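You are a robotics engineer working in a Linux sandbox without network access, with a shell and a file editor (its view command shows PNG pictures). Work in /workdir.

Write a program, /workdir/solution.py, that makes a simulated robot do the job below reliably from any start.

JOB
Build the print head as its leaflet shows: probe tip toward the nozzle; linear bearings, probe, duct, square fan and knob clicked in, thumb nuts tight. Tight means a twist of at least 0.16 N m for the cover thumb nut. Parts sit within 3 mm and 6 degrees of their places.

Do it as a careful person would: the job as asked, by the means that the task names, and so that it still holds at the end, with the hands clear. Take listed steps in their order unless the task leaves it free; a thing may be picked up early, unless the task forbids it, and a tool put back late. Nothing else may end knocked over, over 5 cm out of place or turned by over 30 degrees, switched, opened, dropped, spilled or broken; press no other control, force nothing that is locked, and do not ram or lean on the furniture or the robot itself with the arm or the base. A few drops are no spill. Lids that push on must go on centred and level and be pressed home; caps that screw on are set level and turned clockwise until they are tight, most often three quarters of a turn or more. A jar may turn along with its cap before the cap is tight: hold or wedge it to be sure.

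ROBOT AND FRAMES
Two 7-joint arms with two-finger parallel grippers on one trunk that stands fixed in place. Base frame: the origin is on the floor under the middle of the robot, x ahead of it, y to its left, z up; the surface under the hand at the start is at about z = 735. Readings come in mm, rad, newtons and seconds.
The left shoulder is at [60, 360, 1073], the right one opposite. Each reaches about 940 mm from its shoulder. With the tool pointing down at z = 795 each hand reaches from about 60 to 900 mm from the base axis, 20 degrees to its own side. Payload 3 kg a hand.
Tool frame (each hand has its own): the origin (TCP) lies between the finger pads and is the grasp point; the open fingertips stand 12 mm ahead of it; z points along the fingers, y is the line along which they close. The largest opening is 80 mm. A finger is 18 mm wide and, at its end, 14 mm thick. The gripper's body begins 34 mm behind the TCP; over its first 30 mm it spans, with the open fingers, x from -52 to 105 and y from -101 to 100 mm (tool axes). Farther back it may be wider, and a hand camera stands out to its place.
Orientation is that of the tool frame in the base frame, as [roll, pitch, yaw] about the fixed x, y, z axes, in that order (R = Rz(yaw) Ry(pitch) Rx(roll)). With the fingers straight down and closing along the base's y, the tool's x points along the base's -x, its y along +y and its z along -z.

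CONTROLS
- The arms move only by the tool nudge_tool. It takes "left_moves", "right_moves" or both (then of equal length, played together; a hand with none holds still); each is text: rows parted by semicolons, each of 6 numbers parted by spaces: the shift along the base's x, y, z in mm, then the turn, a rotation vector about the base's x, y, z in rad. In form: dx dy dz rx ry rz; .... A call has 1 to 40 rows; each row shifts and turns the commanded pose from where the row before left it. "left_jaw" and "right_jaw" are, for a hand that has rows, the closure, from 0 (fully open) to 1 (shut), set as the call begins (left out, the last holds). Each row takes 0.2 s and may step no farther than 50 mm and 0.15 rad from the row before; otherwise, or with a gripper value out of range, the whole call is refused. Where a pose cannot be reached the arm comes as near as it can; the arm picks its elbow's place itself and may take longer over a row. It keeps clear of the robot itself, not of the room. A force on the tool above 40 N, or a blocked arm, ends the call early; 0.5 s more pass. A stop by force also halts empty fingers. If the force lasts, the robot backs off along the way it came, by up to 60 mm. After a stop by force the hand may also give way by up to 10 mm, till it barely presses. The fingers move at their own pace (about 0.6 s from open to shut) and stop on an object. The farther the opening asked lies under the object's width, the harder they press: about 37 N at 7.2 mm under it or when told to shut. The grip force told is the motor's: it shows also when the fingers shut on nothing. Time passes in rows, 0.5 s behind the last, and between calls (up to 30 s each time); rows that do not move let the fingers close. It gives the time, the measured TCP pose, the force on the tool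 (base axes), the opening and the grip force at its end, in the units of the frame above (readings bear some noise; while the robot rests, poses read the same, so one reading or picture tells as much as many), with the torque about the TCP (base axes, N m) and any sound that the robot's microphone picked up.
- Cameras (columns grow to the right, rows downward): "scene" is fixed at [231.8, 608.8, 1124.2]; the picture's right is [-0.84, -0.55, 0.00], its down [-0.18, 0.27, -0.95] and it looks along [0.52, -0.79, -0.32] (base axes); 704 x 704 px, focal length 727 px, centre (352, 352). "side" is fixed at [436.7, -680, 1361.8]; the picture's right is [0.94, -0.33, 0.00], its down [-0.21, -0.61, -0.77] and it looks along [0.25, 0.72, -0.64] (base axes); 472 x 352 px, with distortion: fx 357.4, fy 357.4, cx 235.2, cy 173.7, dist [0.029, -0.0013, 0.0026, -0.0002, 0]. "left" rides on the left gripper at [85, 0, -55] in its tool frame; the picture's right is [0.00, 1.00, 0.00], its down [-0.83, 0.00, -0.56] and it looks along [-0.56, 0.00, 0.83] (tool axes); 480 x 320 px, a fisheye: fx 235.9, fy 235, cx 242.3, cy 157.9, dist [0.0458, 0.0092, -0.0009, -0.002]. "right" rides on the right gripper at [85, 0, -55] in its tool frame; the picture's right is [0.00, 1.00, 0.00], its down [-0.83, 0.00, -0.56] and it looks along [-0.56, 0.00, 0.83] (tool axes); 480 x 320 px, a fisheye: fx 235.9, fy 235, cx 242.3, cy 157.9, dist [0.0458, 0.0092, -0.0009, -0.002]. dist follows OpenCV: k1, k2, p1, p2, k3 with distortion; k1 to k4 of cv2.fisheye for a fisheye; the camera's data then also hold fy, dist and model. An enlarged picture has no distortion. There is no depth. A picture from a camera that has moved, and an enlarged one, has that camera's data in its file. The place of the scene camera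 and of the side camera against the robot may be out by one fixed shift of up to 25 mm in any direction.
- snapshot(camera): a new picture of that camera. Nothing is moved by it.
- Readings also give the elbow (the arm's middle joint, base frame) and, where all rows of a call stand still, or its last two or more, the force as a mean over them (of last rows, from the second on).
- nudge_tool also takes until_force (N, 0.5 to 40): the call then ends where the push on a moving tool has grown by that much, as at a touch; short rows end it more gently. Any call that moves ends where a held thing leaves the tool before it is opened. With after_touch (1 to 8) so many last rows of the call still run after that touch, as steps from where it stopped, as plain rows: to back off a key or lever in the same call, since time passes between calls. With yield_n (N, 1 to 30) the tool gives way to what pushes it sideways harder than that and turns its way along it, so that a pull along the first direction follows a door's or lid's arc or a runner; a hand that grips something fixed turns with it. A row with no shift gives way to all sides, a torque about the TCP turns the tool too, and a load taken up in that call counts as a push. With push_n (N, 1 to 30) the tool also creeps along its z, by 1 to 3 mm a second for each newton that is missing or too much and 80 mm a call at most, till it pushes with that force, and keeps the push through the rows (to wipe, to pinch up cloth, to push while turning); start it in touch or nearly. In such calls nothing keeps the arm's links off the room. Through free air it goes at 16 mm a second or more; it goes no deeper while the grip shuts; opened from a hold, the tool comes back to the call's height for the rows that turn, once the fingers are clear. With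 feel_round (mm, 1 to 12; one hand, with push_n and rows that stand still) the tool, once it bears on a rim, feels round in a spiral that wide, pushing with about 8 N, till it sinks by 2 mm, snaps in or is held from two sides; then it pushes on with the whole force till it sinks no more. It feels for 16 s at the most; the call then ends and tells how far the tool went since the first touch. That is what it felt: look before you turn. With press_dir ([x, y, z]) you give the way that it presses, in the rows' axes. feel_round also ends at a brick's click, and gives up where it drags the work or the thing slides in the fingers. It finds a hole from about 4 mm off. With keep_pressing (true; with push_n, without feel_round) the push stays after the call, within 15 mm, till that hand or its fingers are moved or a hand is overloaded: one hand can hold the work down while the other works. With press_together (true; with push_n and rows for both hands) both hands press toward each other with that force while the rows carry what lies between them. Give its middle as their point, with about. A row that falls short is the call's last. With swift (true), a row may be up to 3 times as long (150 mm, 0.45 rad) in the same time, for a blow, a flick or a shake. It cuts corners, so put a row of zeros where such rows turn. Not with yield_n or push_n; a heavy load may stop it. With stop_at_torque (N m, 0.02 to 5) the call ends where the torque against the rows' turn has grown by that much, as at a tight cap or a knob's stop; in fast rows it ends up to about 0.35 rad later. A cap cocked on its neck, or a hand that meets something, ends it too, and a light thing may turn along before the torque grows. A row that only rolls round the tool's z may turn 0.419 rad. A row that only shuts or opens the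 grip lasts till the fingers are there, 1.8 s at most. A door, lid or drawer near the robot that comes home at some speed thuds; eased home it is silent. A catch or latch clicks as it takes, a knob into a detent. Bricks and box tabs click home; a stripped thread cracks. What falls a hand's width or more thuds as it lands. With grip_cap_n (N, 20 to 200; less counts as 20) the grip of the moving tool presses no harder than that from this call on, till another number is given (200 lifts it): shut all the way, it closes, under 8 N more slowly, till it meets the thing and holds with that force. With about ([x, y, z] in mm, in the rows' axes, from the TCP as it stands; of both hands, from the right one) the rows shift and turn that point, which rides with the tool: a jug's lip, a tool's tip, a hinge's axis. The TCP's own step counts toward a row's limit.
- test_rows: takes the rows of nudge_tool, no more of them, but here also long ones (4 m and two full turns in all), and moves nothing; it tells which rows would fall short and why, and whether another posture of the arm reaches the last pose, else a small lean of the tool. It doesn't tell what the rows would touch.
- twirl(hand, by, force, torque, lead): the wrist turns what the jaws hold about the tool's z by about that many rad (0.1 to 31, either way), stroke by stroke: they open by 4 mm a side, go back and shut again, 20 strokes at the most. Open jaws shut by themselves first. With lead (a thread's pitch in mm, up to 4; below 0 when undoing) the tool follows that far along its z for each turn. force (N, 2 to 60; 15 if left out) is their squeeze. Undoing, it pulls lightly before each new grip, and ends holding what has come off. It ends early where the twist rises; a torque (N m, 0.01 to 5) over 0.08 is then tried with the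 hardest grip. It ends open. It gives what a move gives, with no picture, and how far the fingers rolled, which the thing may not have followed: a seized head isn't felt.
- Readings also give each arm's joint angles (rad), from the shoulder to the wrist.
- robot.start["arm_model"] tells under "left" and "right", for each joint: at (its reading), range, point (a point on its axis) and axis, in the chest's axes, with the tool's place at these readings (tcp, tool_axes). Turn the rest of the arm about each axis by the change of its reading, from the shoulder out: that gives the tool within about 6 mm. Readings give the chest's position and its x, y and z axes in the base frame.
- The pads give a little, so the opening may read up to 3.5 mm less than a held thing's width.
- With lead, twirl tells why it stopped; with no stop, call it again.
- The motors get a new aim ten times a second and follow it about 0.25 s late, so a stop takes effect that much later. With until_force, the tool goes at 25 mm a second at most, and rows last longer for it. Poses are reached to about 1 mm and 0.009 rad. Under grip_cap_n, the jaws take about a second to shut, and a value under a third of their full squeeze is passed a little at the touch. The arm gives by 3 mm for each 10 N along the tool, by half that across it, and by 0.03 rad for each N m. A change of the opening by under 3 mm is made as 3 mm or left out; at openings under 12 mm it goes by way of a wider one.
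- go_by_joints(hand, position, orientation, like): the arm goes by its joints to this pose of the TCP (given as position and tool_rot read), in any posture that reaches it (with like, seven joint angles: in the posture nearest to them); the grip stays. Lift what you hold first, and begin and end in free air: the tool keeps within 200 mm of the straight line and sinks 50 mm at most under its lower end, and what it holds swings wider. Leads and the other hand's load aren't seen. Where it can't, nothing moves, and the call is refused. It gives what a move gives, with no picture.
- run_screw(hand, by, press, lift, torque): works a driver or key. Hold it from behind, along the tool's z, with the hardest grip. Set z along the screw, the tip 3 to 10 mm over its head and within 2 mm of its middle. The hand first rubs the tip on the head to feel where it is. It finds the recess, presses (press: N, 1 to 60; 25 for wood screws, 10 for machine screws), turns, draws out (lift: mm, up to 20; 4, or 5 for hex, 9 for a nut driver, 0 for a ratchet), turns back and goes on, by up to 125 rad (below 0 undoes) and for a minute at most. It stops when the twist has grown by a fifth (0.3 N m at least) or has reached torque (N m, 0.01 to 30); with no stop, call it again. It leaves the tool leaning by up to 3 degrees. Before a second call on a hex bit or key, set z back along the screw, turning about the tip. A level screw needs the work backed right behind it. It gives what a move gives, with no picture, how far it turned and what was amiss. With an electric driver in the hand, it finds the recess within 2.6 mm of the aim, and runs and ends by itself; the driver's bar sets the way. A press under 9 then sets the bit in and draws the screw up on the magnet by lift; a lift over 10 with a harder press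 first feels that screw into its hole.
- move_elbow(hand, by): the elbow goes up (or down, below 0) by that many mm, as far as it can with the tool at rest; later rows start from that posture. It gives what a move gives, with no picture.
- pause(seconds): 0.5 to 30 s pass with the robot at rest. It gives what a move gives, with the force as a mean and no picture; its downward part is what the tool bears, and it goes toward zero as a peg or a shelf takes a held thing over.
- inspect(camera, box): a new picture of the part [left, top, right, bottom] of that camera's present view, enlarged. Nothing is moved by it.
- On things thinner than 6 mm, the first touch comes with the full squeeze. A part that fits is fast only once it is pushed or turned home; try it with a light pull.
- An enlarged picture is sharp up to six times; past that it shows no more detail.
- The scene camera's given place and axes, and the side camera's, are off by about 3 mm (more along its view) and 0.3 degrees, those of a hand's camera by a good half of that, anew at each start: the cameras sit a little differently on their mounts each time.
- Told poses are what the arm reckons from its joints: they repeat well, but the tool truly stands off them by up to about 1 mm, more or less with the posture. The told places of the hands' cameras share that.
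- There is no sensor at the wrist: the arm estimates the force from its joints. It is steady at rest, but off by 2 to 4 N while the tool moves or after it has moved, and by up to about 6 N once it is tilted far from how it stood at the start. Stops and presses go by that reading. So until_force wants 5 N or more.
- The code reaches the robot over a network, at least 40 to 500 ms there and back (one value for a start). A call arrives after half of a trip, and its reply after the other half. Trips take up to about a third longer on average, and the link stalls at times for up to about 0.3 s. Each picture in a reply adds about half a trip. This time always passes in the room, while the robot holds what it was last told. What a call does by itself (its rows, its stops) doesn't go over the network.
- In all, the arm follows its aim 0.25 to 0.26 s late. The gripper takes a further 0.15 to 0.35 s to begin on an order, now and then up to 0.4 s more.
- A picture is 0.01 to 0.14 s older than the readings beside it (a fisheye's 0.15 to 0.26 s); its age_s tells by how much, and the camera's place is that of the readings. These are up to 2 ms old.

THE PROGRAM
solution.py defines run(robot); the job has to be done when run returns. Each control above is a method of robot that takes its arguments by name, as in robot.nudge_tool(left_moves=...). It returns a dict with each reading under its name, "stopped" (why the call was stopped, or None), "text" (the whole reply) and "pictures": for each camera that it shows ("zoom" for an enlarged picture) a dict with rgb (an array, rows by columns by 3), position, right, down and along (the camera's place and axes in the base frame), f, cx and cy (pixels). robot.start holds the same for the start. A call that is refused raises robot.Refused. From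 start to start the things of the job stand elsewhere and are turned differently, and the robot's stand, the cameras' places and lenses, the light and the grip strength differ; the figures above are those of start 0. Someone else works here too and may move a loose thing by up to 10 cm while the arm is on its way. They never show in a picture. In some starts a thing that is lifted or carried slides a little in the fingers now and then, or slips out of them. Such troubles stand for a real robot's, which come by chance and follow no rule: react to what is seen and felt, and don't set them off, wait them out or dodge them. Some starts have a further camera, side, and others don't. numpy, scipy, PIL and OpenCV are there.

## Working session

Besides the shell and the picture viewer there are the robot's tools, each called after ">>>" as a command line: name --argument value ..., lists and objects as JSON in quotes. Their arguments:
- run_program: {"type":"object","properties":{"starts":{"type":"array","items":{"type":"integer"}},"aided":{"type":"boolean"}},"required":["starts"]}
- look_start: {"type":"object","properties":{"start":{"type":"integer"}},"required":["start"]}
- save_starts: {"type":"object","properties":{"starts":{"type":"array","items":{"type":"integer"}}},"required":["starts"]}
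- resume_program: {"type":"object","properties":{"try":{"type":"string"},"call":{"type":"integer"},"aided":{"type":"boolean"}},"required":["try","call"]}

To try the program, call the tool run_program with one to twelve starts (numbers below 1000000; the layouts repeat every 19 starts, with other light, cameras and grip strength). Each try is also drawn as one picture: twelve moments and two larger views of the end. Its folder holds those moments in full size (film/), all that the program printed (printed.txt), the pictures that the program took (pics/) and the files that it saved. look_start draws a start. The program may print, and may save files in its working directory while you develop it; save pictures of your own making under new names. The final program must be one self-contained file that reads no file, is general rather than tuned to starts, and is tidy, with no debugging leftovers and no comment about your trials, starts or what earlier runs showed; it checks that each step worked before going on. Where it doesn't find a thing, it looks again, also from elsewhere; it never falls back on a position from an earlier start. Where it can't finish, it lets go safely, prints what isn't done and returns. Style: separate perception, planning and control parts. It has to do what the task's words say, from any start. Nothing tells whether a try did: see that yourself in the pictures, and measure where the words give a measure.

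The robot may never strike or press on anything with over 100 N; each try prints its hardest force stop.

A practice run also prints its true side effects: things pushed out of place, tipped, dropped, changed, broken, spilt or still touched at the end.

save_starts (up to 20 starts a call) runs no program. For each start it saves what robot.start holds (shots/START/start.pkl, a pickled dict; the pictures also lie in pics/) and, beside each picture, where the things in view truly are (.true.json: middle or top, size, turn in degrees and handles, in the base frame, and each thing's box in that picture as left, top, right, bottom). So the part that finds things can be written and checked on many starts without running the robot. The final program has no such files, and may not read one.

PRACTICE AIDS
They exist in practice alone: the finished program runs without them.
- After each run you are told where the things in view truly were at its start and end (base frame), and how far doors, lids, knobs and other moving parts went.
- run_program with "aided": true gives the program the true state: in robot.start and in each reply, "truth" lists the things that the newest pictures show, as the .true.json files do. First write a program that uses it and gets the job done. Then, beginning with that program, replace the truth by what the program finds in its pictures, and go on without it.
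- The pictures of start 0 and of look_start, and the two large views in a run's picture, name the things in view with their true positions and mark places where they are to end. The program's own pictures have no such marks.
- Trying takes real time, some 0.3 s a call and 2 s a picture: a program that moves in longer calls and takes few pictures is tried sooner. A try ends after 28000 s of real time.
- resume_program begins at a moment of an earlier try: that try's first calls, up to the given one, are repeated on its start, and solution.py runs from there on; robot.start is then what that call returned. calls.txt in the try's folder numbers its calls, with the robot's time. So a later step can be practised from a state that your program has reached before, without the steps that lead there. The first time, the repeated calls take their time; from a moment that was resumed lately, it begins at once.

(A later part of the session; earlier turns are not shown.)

```bash
cd /workdir && wc -l src/* && ls runs | tail -12
```

```text
   226 src/10_geometry.py
   251 src/20_kit.py
   303 src/30_view.py
   236 src/32_find.py
    74 src/34_bench.py
    78 src/40_reach.py
   278 src/42_plan.py
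   152 src/50_arm.py
   153 src/55_hands.py
   428 src/60_build.py
  2179 total
023_start0
023_start14
023_start4
024_start14
025_start1
025_start13
025_start2
025_start3
025_start5
025_start6
025_start7
025_start8
```

```bash
cd /workdir && cat src/10_geometry.py src/20_kit.py
```

```text
"""Builds the spare print head as its leaflet shows.

The file has five parts: geometry, the kit's shapes and seats, perception, planning and control.
Lengths are in mm, angles in rad, forces in N. A pose is a 4 x 4 matrix.
"""
import itertools
from contextlib import suppress
from dataclasses import dataclass, field
from functools import cached_property, lru_cache

import cv2
import numpy as np
from scipy.spatial import ConvexHull, Delaunay, cKDTree
from scipy.spatial.transform import Rotation

# =====================================================================================
# Geometry
# =====================================================================================

UP = np.array([0.0, 0.0, 1.0])


def pose(position=(0, 0, 0), turn=(0, 0, 0)):
    """A pose from a position and a rotation vector or matrix."""
    turn = np.asarray(turn, float)
    T = np.eye(4)
    T[:3, :3] = turn if turn.ndim == 2 else cv2.Rodrigues(turn)[0]
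    T[:3, 3] = position
    return T


def level_pose(x=0.0, y=0.0, z=0.0, yaw=0.0):
    return pose((x, y, z), (0, 0, yaw))


def shifted(T, shift):
    return pose(shift) @ T


def turned_about(point, turn):
    return pose(point, turn) @ pose(-point)


def inverse(T):
    return pose(-T[:3, :3].T @ T[:3, 3], T[:3, :3].T)


def apply(T, points):
    return np.asarray(points, float) @ T[:3, :3].T + T[:3, 3]


def yaw_of(T):
    return np.arctan2(T[1, 0], T[0, 0])


def tilt_of(T):
    return np.arccos(np.clip(T[2, 2], -1, 1))


def turn_between(A, B):
    """The rotation vector, in the outer frame, that turns pose A into pose B."""
    return Rotation.from_matrix(B[:3, :3] @ A[:3, :3].T).as_rotvec()


def gap_between(A, B):
    return np.linalg.norm(B[:3, 3] - A[:3, 3])


def angle_between(A, B):
    return np.linalg.norm(turn_between(A, B))


def blend(A, B, share):
    return pose((A + share * (B - A))[:3, 3], share * turn_between(A, B)) @ pose(turn=A[:3, :3])


def wrap(angle, period=2 * np.pi):
    return (angle + period / 2) % period - period / 2


def unit(v):
    return v / (np.linalg.norm(v, axis=-1, keepdims=True) + 1e-12)


def circle(radius, x=0.0, y=0.0, sides=32):
    a = np.arange(sides) * 2 * np.pi / sides
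    radius *= 2 / (1 + np.cos(np.pi / sides))
    return np.c_[x + radius * np.cos(a), y + radius * np.sin(a)]


def rectangle(width, depth, x=0.0, y=0.0, corner=0.0, steps=5):
    """A rectangle's outline; its corners are rounded, or with steps=1 cut off."""
    points = []
    for k, (sx, sy) in enumerate(((1, 1), (-1, 1), (-1, -1), (1, -1))):
        for a in (k + np.linspace(0, 1, steps + 1 if corner else 1)) * np.pi / 2:
            points.append((x + sx * (width / 2 - corner) + corner * np.cos(a),
                           y + sy * (depth / 2 - corner) + corner * np.sin(a)))
    return np.array(points)


def lay(outline, level, axis=2):
    """Lays a flat outline into the plane at `level` across the given axis."""
    return np.insert(np.asarray(outline, float), axis, level, axis=1)


def prism(outline, low, high, axis=2):
    return np.r_[lay(outline, low, axis), lay(outline, high, axis)]


def mark(outline, level, axis=2, facing=1):
    """A closed line drawn on a flat face, such as the rim of a hole."""
    line = lay(outline, level, axis)
    return line, np.tile(np.eye(3)[axis] * facing, (len(line), 1))


def band(outline, level, axis):
    """A closed line drawn round a rod."""
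    line = lay(outline, level, axis)
    return line, unit(line + np.roll(line, -1, 0) - 2 * line.mean(0))


class Shape:
    """A rigid thing made of coloured convex solids, with lines marked on its faces.

    A metal rod has an `axis`, along which the light streaks on it.
    """

    CREASE = np.cos(np.radians(35))

    def __init__(self, solids, marks=(), spacing=0.8, axis=None):
        self.solids, self.axis = solids, axis
        self.palette = sorted({colour for _, colour in solids})
        self.corners = np.concatenate([points for points, _ in solids])
        self.low, self.high = self.corners.min(0), self.corners.max(0)
        self.middle = (self.low + self.high) / 2
        self.radius = np.linalg.norm(self.corners - self.middle, axis=1).max()
        hulls = [ConvexHull(points) for points, _ in solids]
        self.planes = [np.unique(hull.equations.round(7), axis=0) for hull in hulls]
        self.balls = [(h.points.mean(0), np.linalg.norm(h.points - h.points.mean(0), axis=1).max()) for h in hulls]
        self._sample_edges(hulls, marks, spacing)
        self._sample_faces(hulls, [colour for _, colour in solids], 2.5 * spacing)

    def _sample_edges(self, hulls, marks, spacing):
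        segments = [(line, np.roll(line, -1, 0), normals, normals) for line, normals in marks]
        for hull in hulls:
            normals = hull.equations[:, :3]
            face, corner = np.nonzero(hull.neighbors > np.arange(len(normals))[:, None])
            other = hull.neighbors[face, corner]
            bent = np.sum(normals[face] * normals[other], 1) < 0.9999
            face, corner, other = face[bent], corner[bent], other[bent]
            ends = [hull.points[hull.simplices[face, (corner + k) % 3]] for k in (1, 2)]
            segments.append((*ends, normals[face], normals[other]))
        a, b, one, two = (np.concatenate(column) for column in zip(*segments))
        length = np.linalg.norm(b - a, axis=1)
        count = np.maximum(1, (length / spacing + 0.37).astype(int))
        k = np.repeat(np.arange(len(a)), count)
        share = (np.arange(len(k)) - np.repeat(np.cumsum(count) - count, count) + 0.5) / count[k]
        points = a[k] + (b - a)[k] * share[:, None]
        bare = ~(self.contains(points + 0.2 * one[k] - 0.1 * two[k]) | self.contains(points + 0.2 * two[k] - 0.1 * one[k]))
        k = k[bare]
        self.edge_points, self.edge_tangents = points[bare], unit(b - a)[k]
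        self.edge_normals = one[k], two[k]
        agreement = np.sum(one[k] * two[k], 1)
        self.edge_drawn = (agreement < self.CREASE) | (agreement > 0.99999)

    def _sample_faces(self, hulls, colours, spacing):
        triangles = np.concatenate([hull.points[hull.simplices] for hull in hulls])
        normals = np.concatenate([hull.equations[:, :3] for hull in hulls])
        colours = np.repeat(colours, [len(hull.simplices) for hull in hulls])
        sides = triangles[:, 1:] - triangles[:, :1]
        area = np.cumsum(np.linalg.norm(np.cross(sides[:, 0], sides[:, 1]), axis=1) / 2)
        k = np.searchsorted(area, np.arange(spacing ** 2 / 2, area[-1], spacing ** 2))
        shares = np.outer(np.arange(1, len(k) + 1), (0.7548777, 0.5698403)) % 1
        shares = np.where(shares.sum(1, keepdims=True) > 1, 1 - shares, shares)
        points = triangles[k, 0] + np.einsum('ni,nij->nj', shares, sides[k])
        bare = ~self.contains(points + 0.1 * normals[k])
        self.face_points, self.face_normals, self.face_colours = points[bare], normals[k][bare], colours[k][bare]
        self.metal_share = np.mean(self.face_colours == 'metal')

    def clearance(self, points):
        """About how far each point is from the shape; below 0 inside it."""
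        return np.min([(points @ planes[:, :3].T + planes[:, 3]).max(1) for planes in self.planes], axis=0)

    def contains(self, points):
        return self.clearance(points) < 0

    def hides(self, points, eye, margin=-0.08):
        """Which points the shape, grown by `margin`, hides from the eye."""
        hidden = np.zeros(len(points), bool)
        rays = unit(eye - points)
        for planes, (centre, radius) in zip(self.planes, self.balls):
            offset = centre - points
            ahead = np.einsum('ij,ij->i', offset, rays)
            reach = radius + 2 * max(margin, 0)
            near = ~hidden & (ahead > -reach) & (np.einsum('ij,ij->i', offset, offset) - ahead ** 2 < reach ** 2)
            if near.any():
                rate = rays[near] @ planes[:, :3].T + 1e-12
                cut = (margin - planes[:, 3] - points[near] @ planes[:, :3].T) / rate
                hidden[near] = np.where(rate < 0, cut, 0).max(1) < np.where(rate > 0, cut, 1e9).min(1)
        return hidden

    def visible_edges(self, eye, most=None):
        """Points on the edges that show from the eye, and the edges' directions."""
        rays = unit(eye - self.edge_points)
        one, two = (np.einsum('ij,ij->i', normals, rays) for normals in self.edge_normals)
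        k = np.flatnonzero(((one > 0) != (two > 0)) | (self.edge_drawn & (np.minimum(one, two) > 0.1)))
        k = thin_out(k, most)
        k = k[~self.hides(self.edge_points[k], eye)]
        return self.edge_points[k], self.edge_tangents[k]

    def visible_faces(self, eye, most=None):
        """Points on the faces that show from the eye, by colour."""
        facing = np.einsum('ij,ij->i', self.face_normals, unit(eye - self.face_points)) > 0.3
        faces = {colour: thin_out(self.face_points[facing & (self.face_colours == colour)], most) for colour in self.palette}
        return {colour: points[~self.hides(points, eye)] for colour, points in faces.items()}


def joined(things):
    """One shape made of (shape, pose) pairs."""
    return Shape([(apply(T, points), colour) for shape, T in things for points, colour in shape.solids], spacing=1.5)


def thin_out(items, most):
    return items if most is None or len(items) <= most else items[np.linspace(0, len(items) - 1, most).astype(int)]


# =====================================================================================
# The kit and the hand: shapes, seats and grips
# =====================================================================================
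# Each part's frame has its origin in the plane on which the part lies, with z up.


def post(radius, low, high, x=0.0, y=0.0, sides=24):
    return prism(circle(radius, x, y, sides), low, high)


def peg(radius, low, high, x=0.0, y=0.0, chamfer=0.6):
    return np.r_[post(radius, low, high - chamfer, x, y, 20), lay(circle(radius - chamfer, x, y, 20), high)]


def block(width, depth, low, high, x=0.0, y=0.0, corner=0.0, steps=5):
    return prism(rectangle(width, depth, x, y, corner, steps), low, high)


def rim(radius, level, x=0.0, y=0.0):
    return mark(circle(radius, x, y, 20 if radius < 4 else 40), level)


def wall_pair(gap, length, top, x, y, axis):
    """Two facing walls along the given axis, with a lead-in at the top."""
    across, along = (x, y) if axis == 1 else (y, x)
    section = ((0, 5.9), (2.7, 5.9), (2.7, top), (1.2, top), (0, top - 1.5))
    return [prism([(across + side * (gap / 2 + u), z) for u, z in section], along - length / 2, along + length / 2, axis)
            for side in (-1, 1)]


def pocket(width, depth, top, x, y):
    return wall_pair(width, depth + 5.4, top, x, y, 1) + wall_pair(depth, width + 0.01, top, x, y, 0)


def square_of(half, x=0.0, y=0.0):
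    return [(x + a * half, y + b * half) for a in (-1, 1) for b in (-1, 1)]


def carriage_shape():
    teal = [block(128, 152, 0, 5.9, corner=7.1)]
    teal += pocket(24.6, 15.6, 11.9, -38, 63) + pocket(24.6, 15.6, 11.9, 22, 63) + pocket(43.2, 43.2, 14.9, -8, 22)
    teal += pocket(23, 27, 33, -16, -20) + [block(23, 27, 5.9, 29.9, -16, -20)]
    teal += wall_pair(12.6, 17.2, 21.9, -51, -36, 1) + [block(12.6, 17.2, 5.9, 13.8, -51, -36)]
    teal += [peg(2, 5.9, 17.4, 14.5, -10.4), peg(2, 5.9, 17.4, 55, -48), peg(2.9, 5.9, 14.2, 21, -66)]
    for x, y in square_of(16, -16, -20):
        teal += [post(2.7, 5.9, 46.5, x, y, 16), peg(1.5, 46.5, 51.5, x, y)]
    teal += [post(5, 5.9, 29.5, x, 22) for x in (-50, 34)]
    studs = [peg(2.4, 29.5, 63.9, x, 22) for x in (-50, 34)]
    return Shape([(s, 'teal') for s in teal] + [(s, 'metal') for s in studs], spacing=1.2)


def probe_shape():
    outline, end = circle(6, 0, 6), circle(5, 0, 6)
    return Shape([(np.r_[prism(outline, -14, 21, 1), lay(end, 22, 1)], 'metal'),
                  (np.r_[prism(outline, -21, -14, 1), lay(end, -22, 1)], 'orange')], [band(outline, -14, 1)], axis=(0, 1, 0))


def bearing_shape():
    outline = circle(7.5, 0, 7.5)
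    marks = [band(outline, x, 0) for x in (-8.8, -7.7, 7.7, 8.8)]
    marks += [mark(circle(6.3, 0, 7.5), 12 * side, 0, side) for side in (-1, 1)]
    return Shape([(np.r_[prism(outline, -11.4, 11.4, 0), prism(circle(6.9, 0, 7.5), -12, 12, 0)], 'metal')], marks, axis=(1, 0, 0))


def duct_shape():
    spout = np.r_[lay(rectangle(16, 15, 0, 7.5), -10.99, 0), lay(rectangle(10.2, 10.4, 2, 17.8), -26.9, 0)]
    return Shape([(block(22, 16, 0, 15, corner=1.5, steps=3), 'purple'), (spout, 'purple')], [rim(4, 15)])


def blower_shape():
    lugs = ((21, -18), (-19.5, 19.6))
    solids = [post(23, 0, 14.7, sides=48), block(19.8, 26.6, 0, 14.8, -13, -13.7)] + [post(5, 0, 14.7, *p) for p in lugs]
    return Shape([(s, 'black') for s in solids], [rim(14.9, 14.7), rim(7, 14.7)] + [rim(3.2, 14.7, *p) for p in lugs])


def hot_end_shape():
    metal = [block(21.9, 1.6, 0, 15.9, 0, y) for y in np.linspace(-12.2, 12.2, 8)]
    metal += [block(14, 25, 1.5, 14.5), prism(circle(2, 0, 8, 12), -20, -13, 1)]
    nozzle = np.r_[prism(circle(3, 0, 8, 12), -35, -31, 1), [[0, -39, 8]]]
    return Shape([(s, 'metal') for s in metal] + [(block(19.6, 11.9, 1.2, 14.8, 0, -26, 1.5, 3), 'blue'), (nozzle, 'metal')])


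def motor_shape():
    solids = [(block(41.8, 41.8, 0, 6, corner=3, steps=1), 'metal'), (block(41.7, 41.7, 6, 18, corner=5, steps=1), 'black'),
              (block(41.8, 41.8, 18, 23.9, corner=3, steps=1), 'metal'), (post(10.7, 23.9, 25.8, sides=32), 'metal'),
              (peg(2.5, 25.8, 57), 'metal')]
    sides = rectangle(41.9, 41.9, corner=4, steps=1)
    return Shape(solids, [rim(1.55, 23.9, *p) for p in square_of(15.5)] + [band(sides, z, 2) for z in (6, 18)])


def body_shape():
    solids = [(block(100, 38, 0, 6.5, corner=5.2), 'orange'), (peg(2.4, 6.5, 16.8, -17), 'metal'),
              (post(1.79, 16.7, 17, -17), 'plain')]
    solids += [(post(6, 6.5, 17.6, x), 'orange') for x in (-42, 42)]
    return Shape(solids, [rim(12.3, 6.5), rim(2.8, 17.6, -42), rim(2.8, 17.6, 42)])


def ring_shape(radius, height, chamfer, colour, rims):
    solid = np.r_[post(radius, chamfer, height - chamfer, sides=32), post(radius - chamfer, 0, height, sides=32)]
    return Shape([(solid, colour)], [rim(r, height) for r in rims], spacing=0.6)


def cover_shape():
    return Shape([(block(100, 32, 0, 7, corner=5.2), 'white')], [rim(4.05, 7), rim(3.7, 7, -42), rim(3.7, 7, 42)])


def nut_shape():
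    return Shape([(post(10.7, 4.6, 12.9, sides=48), 'red'), (post(7, 0, 4.6), 'red')], [rim(4.55, 13), rim(2.8, 13)], 0.6)


def knob_shape():
    cap = np.r_[post(8, 7.2, 9.2, sides=32), lay(circle(7.2), 10)]
    return Shape([(post(11.8, 0.3, 7.2, sides=48), 'yellow'), (cap, 'yellow')], spacing=0.6)


def fan_shape():
    return Shape([(block(41, 41, 0, 10, corner=3.1), 'black')], [rim(17.9, 10), rim(6, 10)] + [rim(2.5, 10, *p) for p in square_of(16)])


@lru_cache(maxsize=None)
def hand_shape(opening):
    """The gripper in its tool frame: fingers, palm, the box on its back and the wrist."""
    solids = []
    for side in (-1, 1):
        def section(width, inner, outer, z):
            return lay(rectangle(width, outer - inner, 0, side * (opening + inner + outer) / 2), z)
        solids += [np.r_[section(12, 0, 14.5, 12), section(18, 0, 14.5, 9), section(18, 0, 15, -6)],
                   np.r_[section(18, 6, 15, -6), section(21, 11, 26.5, -23), section(21, 11, 26.5, -35)]]
    solids.append(np.concatenate([lay(rectangle(x, y), z) for x, y, z in
                                  ((34, 194, -34), (42, 206, -42), (64, 206, -95), (44, 206, -126))]))
    solids += [block(26, 36, -86, -44, -40), post(65, -260, -100, sides=12)]
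    return Shape([(s, 'white') for s in solids], spacing=20)


def pads_shape(opening):
    """The two faces of each finger pad that the hand's camera sees, in the tool frame."""
    faces = []
    for side in (-1, 1):
        faces += [block(0.02, 9.4, -5.15, 9.7, 9, side * (opening + 9.4) / 2), block(18, 8.1, -5.15, -5.13, 0, side * (opening + 8.1) / 2)]
    return Shape([(s, 'black') for s in faces], spacing=0.6)


@dataclass(frozen=True)
class Grip:
    """A way to hold a part, in the part's frame."""
    x: float
    y: float
    closing: float      # the direction along which the fingers close
    width: float
    tips: float         # the fingertips' height over the part's base
    cost: float = 0.0


@dataclass(eq=False)
class Kind:
    """One kind of part."""
    name: str
    shape: Shape
    cue: str            # the colour by which it is first spotted
    turns: int          # how many turned poses look and fit alike; 0 for a round part
    grips: list
    reversible: bool = False    # whether it is the same upside down

    def yaws(self, step):
        return np.arange(0, 2 * np.pi / self.turns, step) if self.turns else [0.0]

    @cached_property
    def twins(self):
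        """The turns that change nothing."""
        return [level_pose(yaw=yaw) for yaw in np.linspace(0, 2 * np.pi, self.turns or 36, endpoint=False)]

    def tumbles(self, step):
        """Turns that cover all the ways in which the part may lie after a fall."""
        tilts = np.linspace(0, np.pi, 2 * round(np.pi / 2 / step) + 1)
        spread = [(tilt, step / max(np.sin(tilt), 0.01)) for tilt in tilts]
        if self.shape.axis:
            across = np.cross(UP, self.shape.axis)
            return [level_pose(yaw=yaw) @ pose(turn=(tilt - np.pi / 2) * across) for tilt, wide in spread for yaw in self.yaws(wide)]
        return [level_pose(yaw=swing) @ pose(turn=(tilt, 0, 0)) @ level_pose(yaw=yaw)
                for tilt, wide in spread for swing in np.arange(0, 2 * np.pi, wide) for yaw in self.yaws(step)]

    def tilt(self, T):
        """How far a pose is from lying as it should."""
        if self.shape.axis:
            return abs(np.arcsin(np.clip(T[2, :3] @ self.shape.axis, -1, 1)))
        return min(tilt_of(T), np.pi - tilt_of(T)) if self.reversible else tilt_of(T)

    def righted(self, T):
        """Of the poses that look like T, the most upright one."""
        axis, turns = (self.shape.axis, 72) if self.shape.axis else ((1, 0, 0), 1 + self.reversible)
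        return min((T @ turned_about(self.shape.middle, np.multiply(axis, 2 * np.pi * k / turns)) for k in range(turns)), key=tilt_of)

    def like(self, T, other):
        """Of the poses that look like T, the one that is turned least from the other."""
        yaw = yaw_of(inverse(T) @ other)
        return T @ level_pose(yaw=yaw - wrap(yaw, 2 * np.pi / self.turns) if self.turns else yaw)


@dataclass(eq=False)
class Seat:
    """Where a part belongs, in the carriage's frame."""
    kind: Kind
    place: tuple
    entry: float        # how far over its seat the part is clear of what it goes on or in
    fixing: str = 'rests'
    slide: float = 0.0  # the last stretch, which it has to go without being held

    @property
    def pose(self):
        return pose(self.place)


TABLE_Z = 735.0
ALONG_X, ALONG_Y = 0.0, np.pi / 2
HAND_CAMERA = Shape([(block(40, 32, -88, -48, 91), 'black')], spacing=20)

CARRIAGE = Kind('carriage', carriage_shape(), 'teal', 1, [Grip(-16, -20, ALONG_X, 28.4, 23), Grip(-16, -20, ALONG_Y, 32.4, 23)])
PROBE = Kind('probe', probe_shape(), 'orange', 1,
             [Grip(0, -19.3, ALONG_X, 12, 1), Grip(0, 0, ALONG_Y, 44, 1, 1), Grip(0, 0, ALONG_X, 12, 1), Grip(0, 19.3, ALONG_X, 12, 1, 1)])
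BEARING = Kind('bearing', bearing_shape(), 'metal', 2, [Grip(0, 0, ALONG_X, 24, 7.5), Grip(0, 0, ALONG_Y, 15, 1.5, 1)])
DUCT = Kind('duct', duct_shape(), 'purple', 1, [Grip(-8, 1.5, ALONG_X, 38, 4), Grip(0, 0, ALONG_Y, 16, 5, 0.5)])
BLOWER = Kind('blower', blower_shape(), 'black', 1, [Grip(-15, -1.2, ALONG_Y, 51.6, 8.5), Grip(0, 0, ALONG_X, 46, 3, 1)])
HOT_END = Kind('hot end', hot_end_shape(), 'blue', 1, [Grip(0, 0, ALONG_X, 22, 6.5), Grip(0, -13, ALONG_Y, 52, 3, 6)])
MOTOR = Kind('motor', motor_shape(), 'metal', 4, [Grip(0, 0, ALONG_Y, 5, 39), Grip(0, 0, ALONG_X, 42, 14, 1)])
BODY = Kind('extruder body', body_shape(), 'orange', 1, [Grip(24, 0, ALONG_Y, 38, 1), Grip(-30, 0, ALONG_Y, 38, 1, 6)])
IDLER = Kind('idler wheel', ring_shape(8, 10, 0.5, 'metal', (6.15, 4.7, 3.25)), 'metal', 0, [Grip(0, 0, ALONG_Y, 16, 1.5)], True)
GEAR = Kind('drive gear', ring_shape(7, 14, 0.3, 'yellow', (3.3,)), 'yellow', 0, [Grip(0, 0, ALONG_Y, 14, 6)], True)
COVER = Kind('cover', cover_shape(), 'white', 2, [Grip(-8, 0, ALONG_Y, 32, 1), Grip(30, 0, ALONG_Y, 32, 1, 6)], True)
NUT = Kind('thumb nut', nut_shape(), 'red', 0, [Grip(0, 0, ALONG_Y, 22, 2.5)])
KNOB = Kind('knob', knob_shape(), 'yellow', 0, [Grip(0, 0, ALONG_Y, 24, 1)])
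FAN = Kind('square fan', fan_shape(), 'black', 4, [Grip(0, 0, ALONG_X, 41, 1.5)])
KINDS = (PROBE, BEARING, DUCT, BLOWER, HOT_END, MOTOR, BODY, IDLER, GEAR, COVER, NUT, KNOB, FAN)

# The leaflet's steps, in its order.
SEATS = (Seat(PROBE, (-51, -36, 13.9), 8, 'clicks', slide=2),
         Seat(BEARING, (-38, 63, 5.9), 6, 'clicks'),
         Seat(BEARING, (22, 63, 5.9), 6, 'clicks'),
         Seat(DUCT, (21, -66, 5.9), 8.3, 'clicks'),
         Seat(BLOWER, (34, -30, 5.9), 11.5, slide=7.5),
         Seat(HOT_END, (-16, -20, 29.9), 3.1),
         Seat(MOTOR, (-8, 22, 5.9), 9),
         Seat(BODY, (-8, 22, 29.9), 34),
         Seat(IDLER, (-25, 22, 36.4), 10.5),
         Seat(GEAR, (-8, 22, 31.8), 31),
         Seat(COVER, (-8, 22, 47.5), 16.5),
         Seat(NUT, (-50, 22, 54.5), 9.5, 'screws'),
         Seat(NUT, (34, 22, 54.5), 9.5, 'screws'),
         Seat(KNOB, (-8, 22, 56), 7, 'clicks'),
         Seat(FAN, (-16, -20, 46.5), 5, 'clicks'))
```

```bash
cd /workdir && cat src/30_view.py
```

```text
# =====================================================================================
# Perception
# =====================================================================================

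# colour: hue, the hue's half width (degrees), least saturation
HUES = {'teal': (168, 26, 0.3), 'orange': (18, 15, 0.5), 'red': (-3, 15, 0.42),
        'yellow': (47, 17, 0.36), 'purple': (278, 30, 0.3), 'blue': (222, 22, 0.42)}


def ramp(value, low, high):
    return np.clip((value - low) / (high - low), 0, 1).astype(np.float32)


def sample(image, pixels):
    """Reads an image between its pixels; `pixels` has the form rows x columns x 2."""
    return cv2.remap(image, np.ascontiguousarray(pixels, np.float32), None, cv2.INTER_LINEAR, borderMode=cv2.BORDER_REPLICATE)


class View:
    """One picture with its camera.

    `blockers` are (shape, pose) pairs that may stand in the way, and `usual_table` is the table's colour in other pictures.
    """

    def __init__(self, picture, mount_error=np.eye(4), blockers=(), told=None, usual_table=None):
        axes = np.array([picture['right'], picture['down'], picture['along']], float).T
        self.told = pose(picture['position'], Rotation.from_matrix(axes).as_matrix()) if told is None else told
        self.camera = self.told @ mount_error
        self.focal = np.array([picture['f'], picture.get('fy', picture['f'])], float)
        self.centre = np.array([picture['cx'], picture['cy']], float) - 0.5
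        self.fisheye = picture.get('model') == 'fisheye'
        self.radial = np.array(picture.get('dist', ()), float)[:4 if self.fisheye else 2]
        self.image = cv2.GaussianBlur(np.asarray(picture['rgb'], np.float32), (0, 0), 0.8)
        self.size = np.array(self.image.shape[1::-1])
        self.blockers = list(blockers)
        self.usual_table = usual_table
        self._fields = {}

    def _stretch(self, r):
        return 1 + sum(k * r ** (2 * i + 2) for i, k in enumerate(self.radial))

    def to_pixels(self, local):
        """Projects points that are given in the camera's frame."""
        if not len(self.radial):
            return local[..., :2] / np.maximum(local[..., 2:], 1) * self.focal + self.centre
        out = np.linalg.norm(local[..., :2], axis=-1, keepdims=True) + 1e-9
        r = np.arctan2(out, local[..., 2:]) if self.fisheye else out / np.maximum(local[..., 2:], 1)
        return local[..., :2] / out * r * self._stretch(r) * self.focal + self.centre

    def project(self, points):
        return self.to_pixels(apply(inverse(self.camera), points))

    def rays(self, pixels):
        flat = (np.asarray(pixels, float) - self.centre) / self.focal
        r = seen = np.linalg.norm(flat, axis=-1, keepdims=True) + 1e-9
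        for _ in range(6):
            r = seen / self._stretch(r)
        angle = r if self.fisheye else np.arctan(r)
        return np.concatenate([flat / seen * np.sin(angle), np.cos(angle)], -1) @ self.camera[:3, :3].T

    def on_level(self, pixels, z):
        """Where the rays through these pixels meet the level z."""
        rays = self.rays(pixels)
        return self.camera[:3, 3] + rays * (z - self.camera[2, 3]) / np.minimum(rays[..., 2:], -0.05)

    def scale_at(self, point):
        """Pixels per mm at a point."""
        return self.focal[0] / np.linalg.norm(point - self.camera[:3, 3])

    def shows(self, points, border=2.0):
        """Which points are in the picture and behind no blocker."""
        pixels = self.project(points)
        clear = np.all((pixels > border) & (pixels < self.size - 1 - border), axis=1)
        for shape, T in self.blockers:
            back = inverse(T)
            clear[clear] = ~shape.hides(apply(back, points[clear]), apply(back, self.camera[:3, 3]), 0.8)
        return clear

    @cached_property
    def table_colour(self):
        pixels = self.image[::4, ::4].reshape(-1, 3)
        grey = pixels[(np.ptp(pixels, axis=1) < 0.22 * pixels.max(1)) & (pixels.max(1) > 25)]
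        if self.usual_table is None:
            return np.median(grey if len(grey) > 100 else pixels, axis=0) + 0.1
        grey = grey[np.abs(np.log(grey.mean(1) / self.usual_table.mean())) < 0.4]
        return np.median(grey, axis=0) if len(grey) > 0.15 * len(pixels) else self.usual_table

    @cached_property
    def noise(self):
        return max(0.15, np.median(np.linalg.norm(self.image[::3, 2:] - self.image[::3, :-2], axis=2)) / 2)

    @cached_property
    def colours(self):
        """For each colour, how well each pixel has it (0 to 1)."""
        balanced = (self.image / self.table_colour).astype(np.float32)
        hue, saturation, value = cv2.split(cv2.cvtColor(balanced, cv2.COLOR_RGB2HSV))
        lit = ramp(saturation * value, 0.06, 0.14)
        maps = {name: lit * ramp(-np.abs(wrap(hue - middle, 360)), -width - 4, -width + 4) * ramp(saturation, least - 0.08, least + 0.08)
                for name, (middle, width, least) in HUES.items()}
        maps['black'] = ramp(-value, -0.62, -0.48) * (1 - ramp(saturation * value, 0.14, 0.22))
        maps['white'] = ramp(value, 1.05, 1.25) * ramp(-saturation, -0.28, -0.2)
        maps['plain'] = ramp(-saturation, -0.65, -0.5)
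        maps['metal'] = 1 - lit * ramp(saturation, 0.3, 0.45)
        maps['table'] = ramp(-self.relief, -0.8, -0.4) * ramp(-saturation, -0.3, -0.2) * ramp(value, 0.25, 0.4)
        return maps

    @cached_property
    def _edges(self):
        """Each pixel's edge direction as a doubled angle, scaled to 0..1 by how sharp the edge is."""
        dx, dy = (cv2.Sobel(self.image, cv2.CV_32F, *order, scale=1 / 8) for order in ((1, 0), (0, 1)))
        xx, yy, xy = ((a * b).sum(2) for a, b in ((dx, dx), (dy, dy), (dx, dy)))
        ridge = cv2.morphologyEx(np.sqrt(xx + yy), cv2.MORPH_TOPHAT, cv2.getStructuringElement(cv2.MORPH_ELLIPSE, (7, 7)))
        tensor = cv2.GaussianBlur(np.dstack([xx - yy, 2 * xy, xx + yy + 1e-6]), (0, 0), 0.7)
        return tensor[..., :2] / tensor[..., 2:] * ramp(ridge, 0.8 * self.noise, 1.5 + 2.5 * self.noise)[..., None]

    @cached_property
    def relief(self):
        return np.linalg.norm(self._edges, axis=2)

    def edge_field(self, blur):
        blur = round(max(blur, 0.7), 1)
        if blur not in self._fields:
            self._fields[blur] = cv2.GaussianBlur(self._edges, (0, 0), blur) * max(1.0, blur / 1.5)
        return self._fields[blur]

    def _lines(self, T, points, tangents, border=2.0):
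        """Of points on lines in a shape's frame, those that show, with their pixels and the lines' normals in the picture."""
        world = apply(T, points)
        pixels = self.project(world)
        along = (self.project(apply(T, points + 0.1 * tangents)) - pixels) / (0.1 * self.scale_at(T[:3, 3]))
        keep = self.shows(world, border) & (np.linalg.norm(along, axis=1) > 0.25)
        return points[keep], pixels[keep], unit(along[keep])[:, ::-1] * (1, -1)

    def edges_of(self, shape, T, most=None, border=2.0):
        return self._lines(T, *shape.visible_edges(apply(inverse(T), self.camera[:3, 3]), most), border)

    def streaks_of(self, shape, T):
        return self._lines(T, shape.visible_faces(apply(inverse(T), self.camera[:3, 3]))['metal'], np.array(shape.axis))

    def faces_of(self, shape, T, most=None):
        """A shape's visible face points (in its own frame), by colour."""
        faces = shape.visible_faces(apply(inverse(T), self.camera[:3, 3]), most)
        faces = {colour: points[self.shows(apply(T, points))] for colour, points in faces.items()}
        return {colour: points for colour, points in faces.items() if len(points)}

    def _slopes_across(self, pixels, normals, span):
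        """How sharply the colour changes along short lines across edge points; soft shading is left out."""
        lines = pixels[:, None] + normals[:, None] * np.arange(-span - 5, span + 6)[:, None]
        profile = sum(sample(self.image, lines + k * (normals[:, None, ::-1] * (-1, 1))) for k in (-2, 0, 2)) / 3
        slope = np.linalg.norm(profile[:, 2:] - profile[:, :-2], axis=2) / 2
        return cv2.morphologyEx(slope, cv2.MORPH_TOPHAT, np.ones((1, 9)))[:, 4:-4]

    def edge_share(self, shape, T):
        """The share of a shape's edges that show as sharp edges in the picture."""
        _, pixels, normals = self.edges_of(shape, T, 500, 8)
        if len(pixels) < 12:
            return 0.0
        near = int(np.clip(round(0.3 * self.scale_at(T[:3, 3])), 1, 3))
        return float(ramp(self._slopes_across(pixels, normals, near).max(1), 0.6 * self.noise, 0.6 + 1.6 * self.noise).mean())

    def match_edges(self, shape, T, reach):
        """Seeks the picture's edges within `reach` of the shape's.

        Gives the shape's points, the pixels found, the normals (scaled from pixels to mm) and weights.
        """
        scale = self.scale_at(apply(T, shape.middle))
        span = max(3, int(reach * scale))
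        points, pixels, normals = self.edges_of(shape, T, 1500, span + 3)
        if not len(points):
            return points, pixels, normals, np.zeros(0)
        steps = np.arange(1 - span, span)
        slope = self._slopes_across(pixels, normals, span)
        before, at, after = slope[:, :-2], slope[:, 1:-1], slope[:, 2:]
        peaks = (at >= before) & (at > after) & (at > 0.4 + self.noise)
        best = np.arange(len(points)), np.argmax(peaks * np.sqrt(at) * np.exp(-(steps / span) ** 2), axis=1)
        offset = steps[best[1]] + 0.5 * (before - after)[best] / np.minimum((before - 2 * at + after)[best], -1e-6)
        ok = peaks[best]
        found = pixels[ok] + normals[ok] * offset[ok, None]
        return points[ok], found, normals[ok] / scale, np.minimum(at[best][ok] / 6, 1)


def shifted_pixels(view, T, points, shifts):
    """Where points of a shape at T show, for each of some small shifts."""
    world = apply(T, points)
    pixels = view.project(world)
    rates = np.stack([view.project(world + step) - pixels for step in np.eye(3)])
    return (shifts @ rates.reshape(3, -1)).reshape(len(shifts), -1, 2) + pixels


def line_likeness(view, T, lines, shifts, slack):
    """How well the picture's edges run along a shape's lines, within `slack`."""
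    points, _, normals = lines
    if len(points) < 12:
        return np.zeros(len(shifts))
    doubled = np.c_[normals[:, 0] ** 2 - normals[:, 1] ** 2, 2 * normals[:, 0] * normals[:, 1]]
    seen = sample(view.edge_field(slack * view.scale_at(apply(T, points[0]))), shifted_pixels(view, T, points, shifts))
    return seen.reshape(len(shifts), -1) @ doubled.ravel() / len(points)


def colour_likeness(view, shape, T, shifts):
    """How well the picture has a shape's colours. Bare metal may mirror any colour over half of it."""
    shares = {colour: sample(view.colours[colour], shifted_pixels(view, T, points, shifts)).mean(1)
              for colour, points in view.faces_of(shape, T, 100).items()}
    metal = np.minimum(2 * shares.pop('metal', np.zeros(len(shifts))), 1)
    return (1 - shape.metal_share * (1 - metal)) * (np.mean(list(shares.values()), axis=0) if shares else 1)


def likeness(view, shape, T, shifts=np.zeros((1, 3)), slack=0.3):
    """A quick measure of how well a view shows the shape at T, shifted by each of `shifts`."""
    lines = line_likeness(view, T, view.edges_of(shape, T, 260), shifts, slack)
    if shape.axis:
        lines += line_likeness(view, T, view.streaks_of(shape, T), shifts, slack)
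    return (lines + 0.15) * colour_likeness(view, shape, T, shifts)


def streakiness(view, shape, T, width=0.6, turns=(0.0,)):
    """The share of the edges on a rod that run along it to within about half of `width`, if it were turned by each of `turns`."""
    points, pixels, _ = view.streaks_of(shape, T)
    if not len(points):
        return np.zeros(len(turns))
    seen = sample(view.edge_field(1.5), pixels[None])[0] @ (1, 1j)
    ahead = np.array([apply(T, points + apply(level_pose(yaw=turn), shape.axis)) for turn in turns])
    ways = unit(view.project(ahead) - pixels) @ (1, 1j)
    return np.exp(-(np.angle(-seen * ways.conj() ** 2) / width) ** 2) @ np.abs(seen) / (np.abs(seen).sum() + 0.1)


def score(view, shape, T):
    """How well a view shows the shape at T, from 0 to 1."""
    streaks = ramp(streakiness(view, shape, T)[0], 0.1, 0.4) if shape.axis else 1
    return float(view.edge_share(shape, T) * colour_likeness(view, shape, T, np.zeros((1, 3)))[0] * streaks)


def search(views, shape, poses, shifts, slack, count=1):
    """Tries each pose with each shift; gives the best few that are unlike each other."""
    ranked = []
    for T in poses:
        merit = sum(likeness(view, shape, T, shifts, slack) for view in views)
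        ranked.append((merit.max(), shifted(T, shifts[merit.argmax()])))
    best = []
    for _, T in sorted(ranked, key=lambda item: -item[0]):
        if len(best) < count and all(angle_between(T, B) > 0.15 or gap_between(T, B) > 4 for B in best):
            best.append(T)
    return best


def shift_grid(reach, step, axes=np.eye(3)[:2]):
    line = np.arange(-round(reach / step), round(reach / step) + 1) * step
    return np.array([(a, b) for a in line for b in line if np.hypot(a, b) <= reach + step / 2]) @ axes


def adjust(views, shapes, place, spread, reaches, guess=0.0):
    """Robust least squares on edges, with one shape for each view.

    place(x) gives each shape's pose, and `spread` how far each unknown is expected to be from 0.
    """
    spread = np.asarray(spread, float)
    x = guess / spread
    for reach in reaches:
        matches = [view.match_edges(shape, T, reach) for view, shape, T in zip(views, shapes, place(x * spread))]
        trust = np.concatenate([weights * 40 / max(len(weights), 80) for *_, weights in matches]) / 0.07 ** 2

        def misfit(x):
            return np.concatenate([np.sum((view.project(apply(T, points)) - pixels) * normals, 1)
                                   for view, T, (points, pixels, normals, _) in zip(views, place(x * spread), matches)])

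        start = misfit(x)
        slopes = np.array([(misfit(x + 1e-3 * e) - start) / 1e-3 for e in np.eye(len(x))]).T
        step = np.zeros(len(x))
        for _ in range(5):
            weights = trust / (1 + ((start + slopes @ step) / (0.35 * reach)) ** 2) ** 2
            step = -np.linalg.solve(slopes.T @ (slopes * weights[:, None]) + np.eye(len(x)), slopes.T @ (weights * start) + x)
        x = x + step
    return x * spread


def refine(views, shape, T, spread, frame=None, reaches=(2.0, 1.4, 1.0, 0.7, 0.5)):
    """Fits a pose to the edges. `spread` is for three shifts and three turns in `frame` (level at T if left out)."""
    frame = pose(T[:3, 3]) if frame is None else frame
    local = inverse(frame) @ T

    def place(x):
        return [frame @ pose(x[:3], x[3:]) @ local] * len(views)

    return place(adjust(views, [shape] * len(views), place, spread, reaches))[0]


def calibrate(views, carriage, pad_view, tool, opening):
    """How a hand camera truly sits against its told place, and the carriage's pose.

    It takes views of the carriage from several sides and one of the hand's own pads.
    """
    def place(x):
        error = pose(x[4:7], x[7:10])
        things = [shifted(carriage @ level_pose(*x[:4]), sag) for sag in x[16:].reshape(-1, 3)] + [tool @ pose(x[10:13], x[13:16])]
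        return [view.camera @ inverse(view.told @ error) @ T for view, T in zip(views + [pad_view], things)]

    spread = [5, 5, 0.7, 0.05, 2, 2, 4] + [0.005] * 3 + [0.05] * 3 + [0.001] * 3 + [0.25] * 3 * len(views)
    shapes = [CARRIAGE.shape] * len(views) + [pads_shape(opening)]
    x = adjust(views, shapes, place, spread, (6, 5, 4, 3, 2, 1.4))
    x = adjust(views + [pad_view], shapes, place, spread, (3, 2.5, 2, 1.4, 1.0, 0.7), x)
    return pose(x[4:7], x[7:10]), carriage @ level_pose(*x[:4])
```

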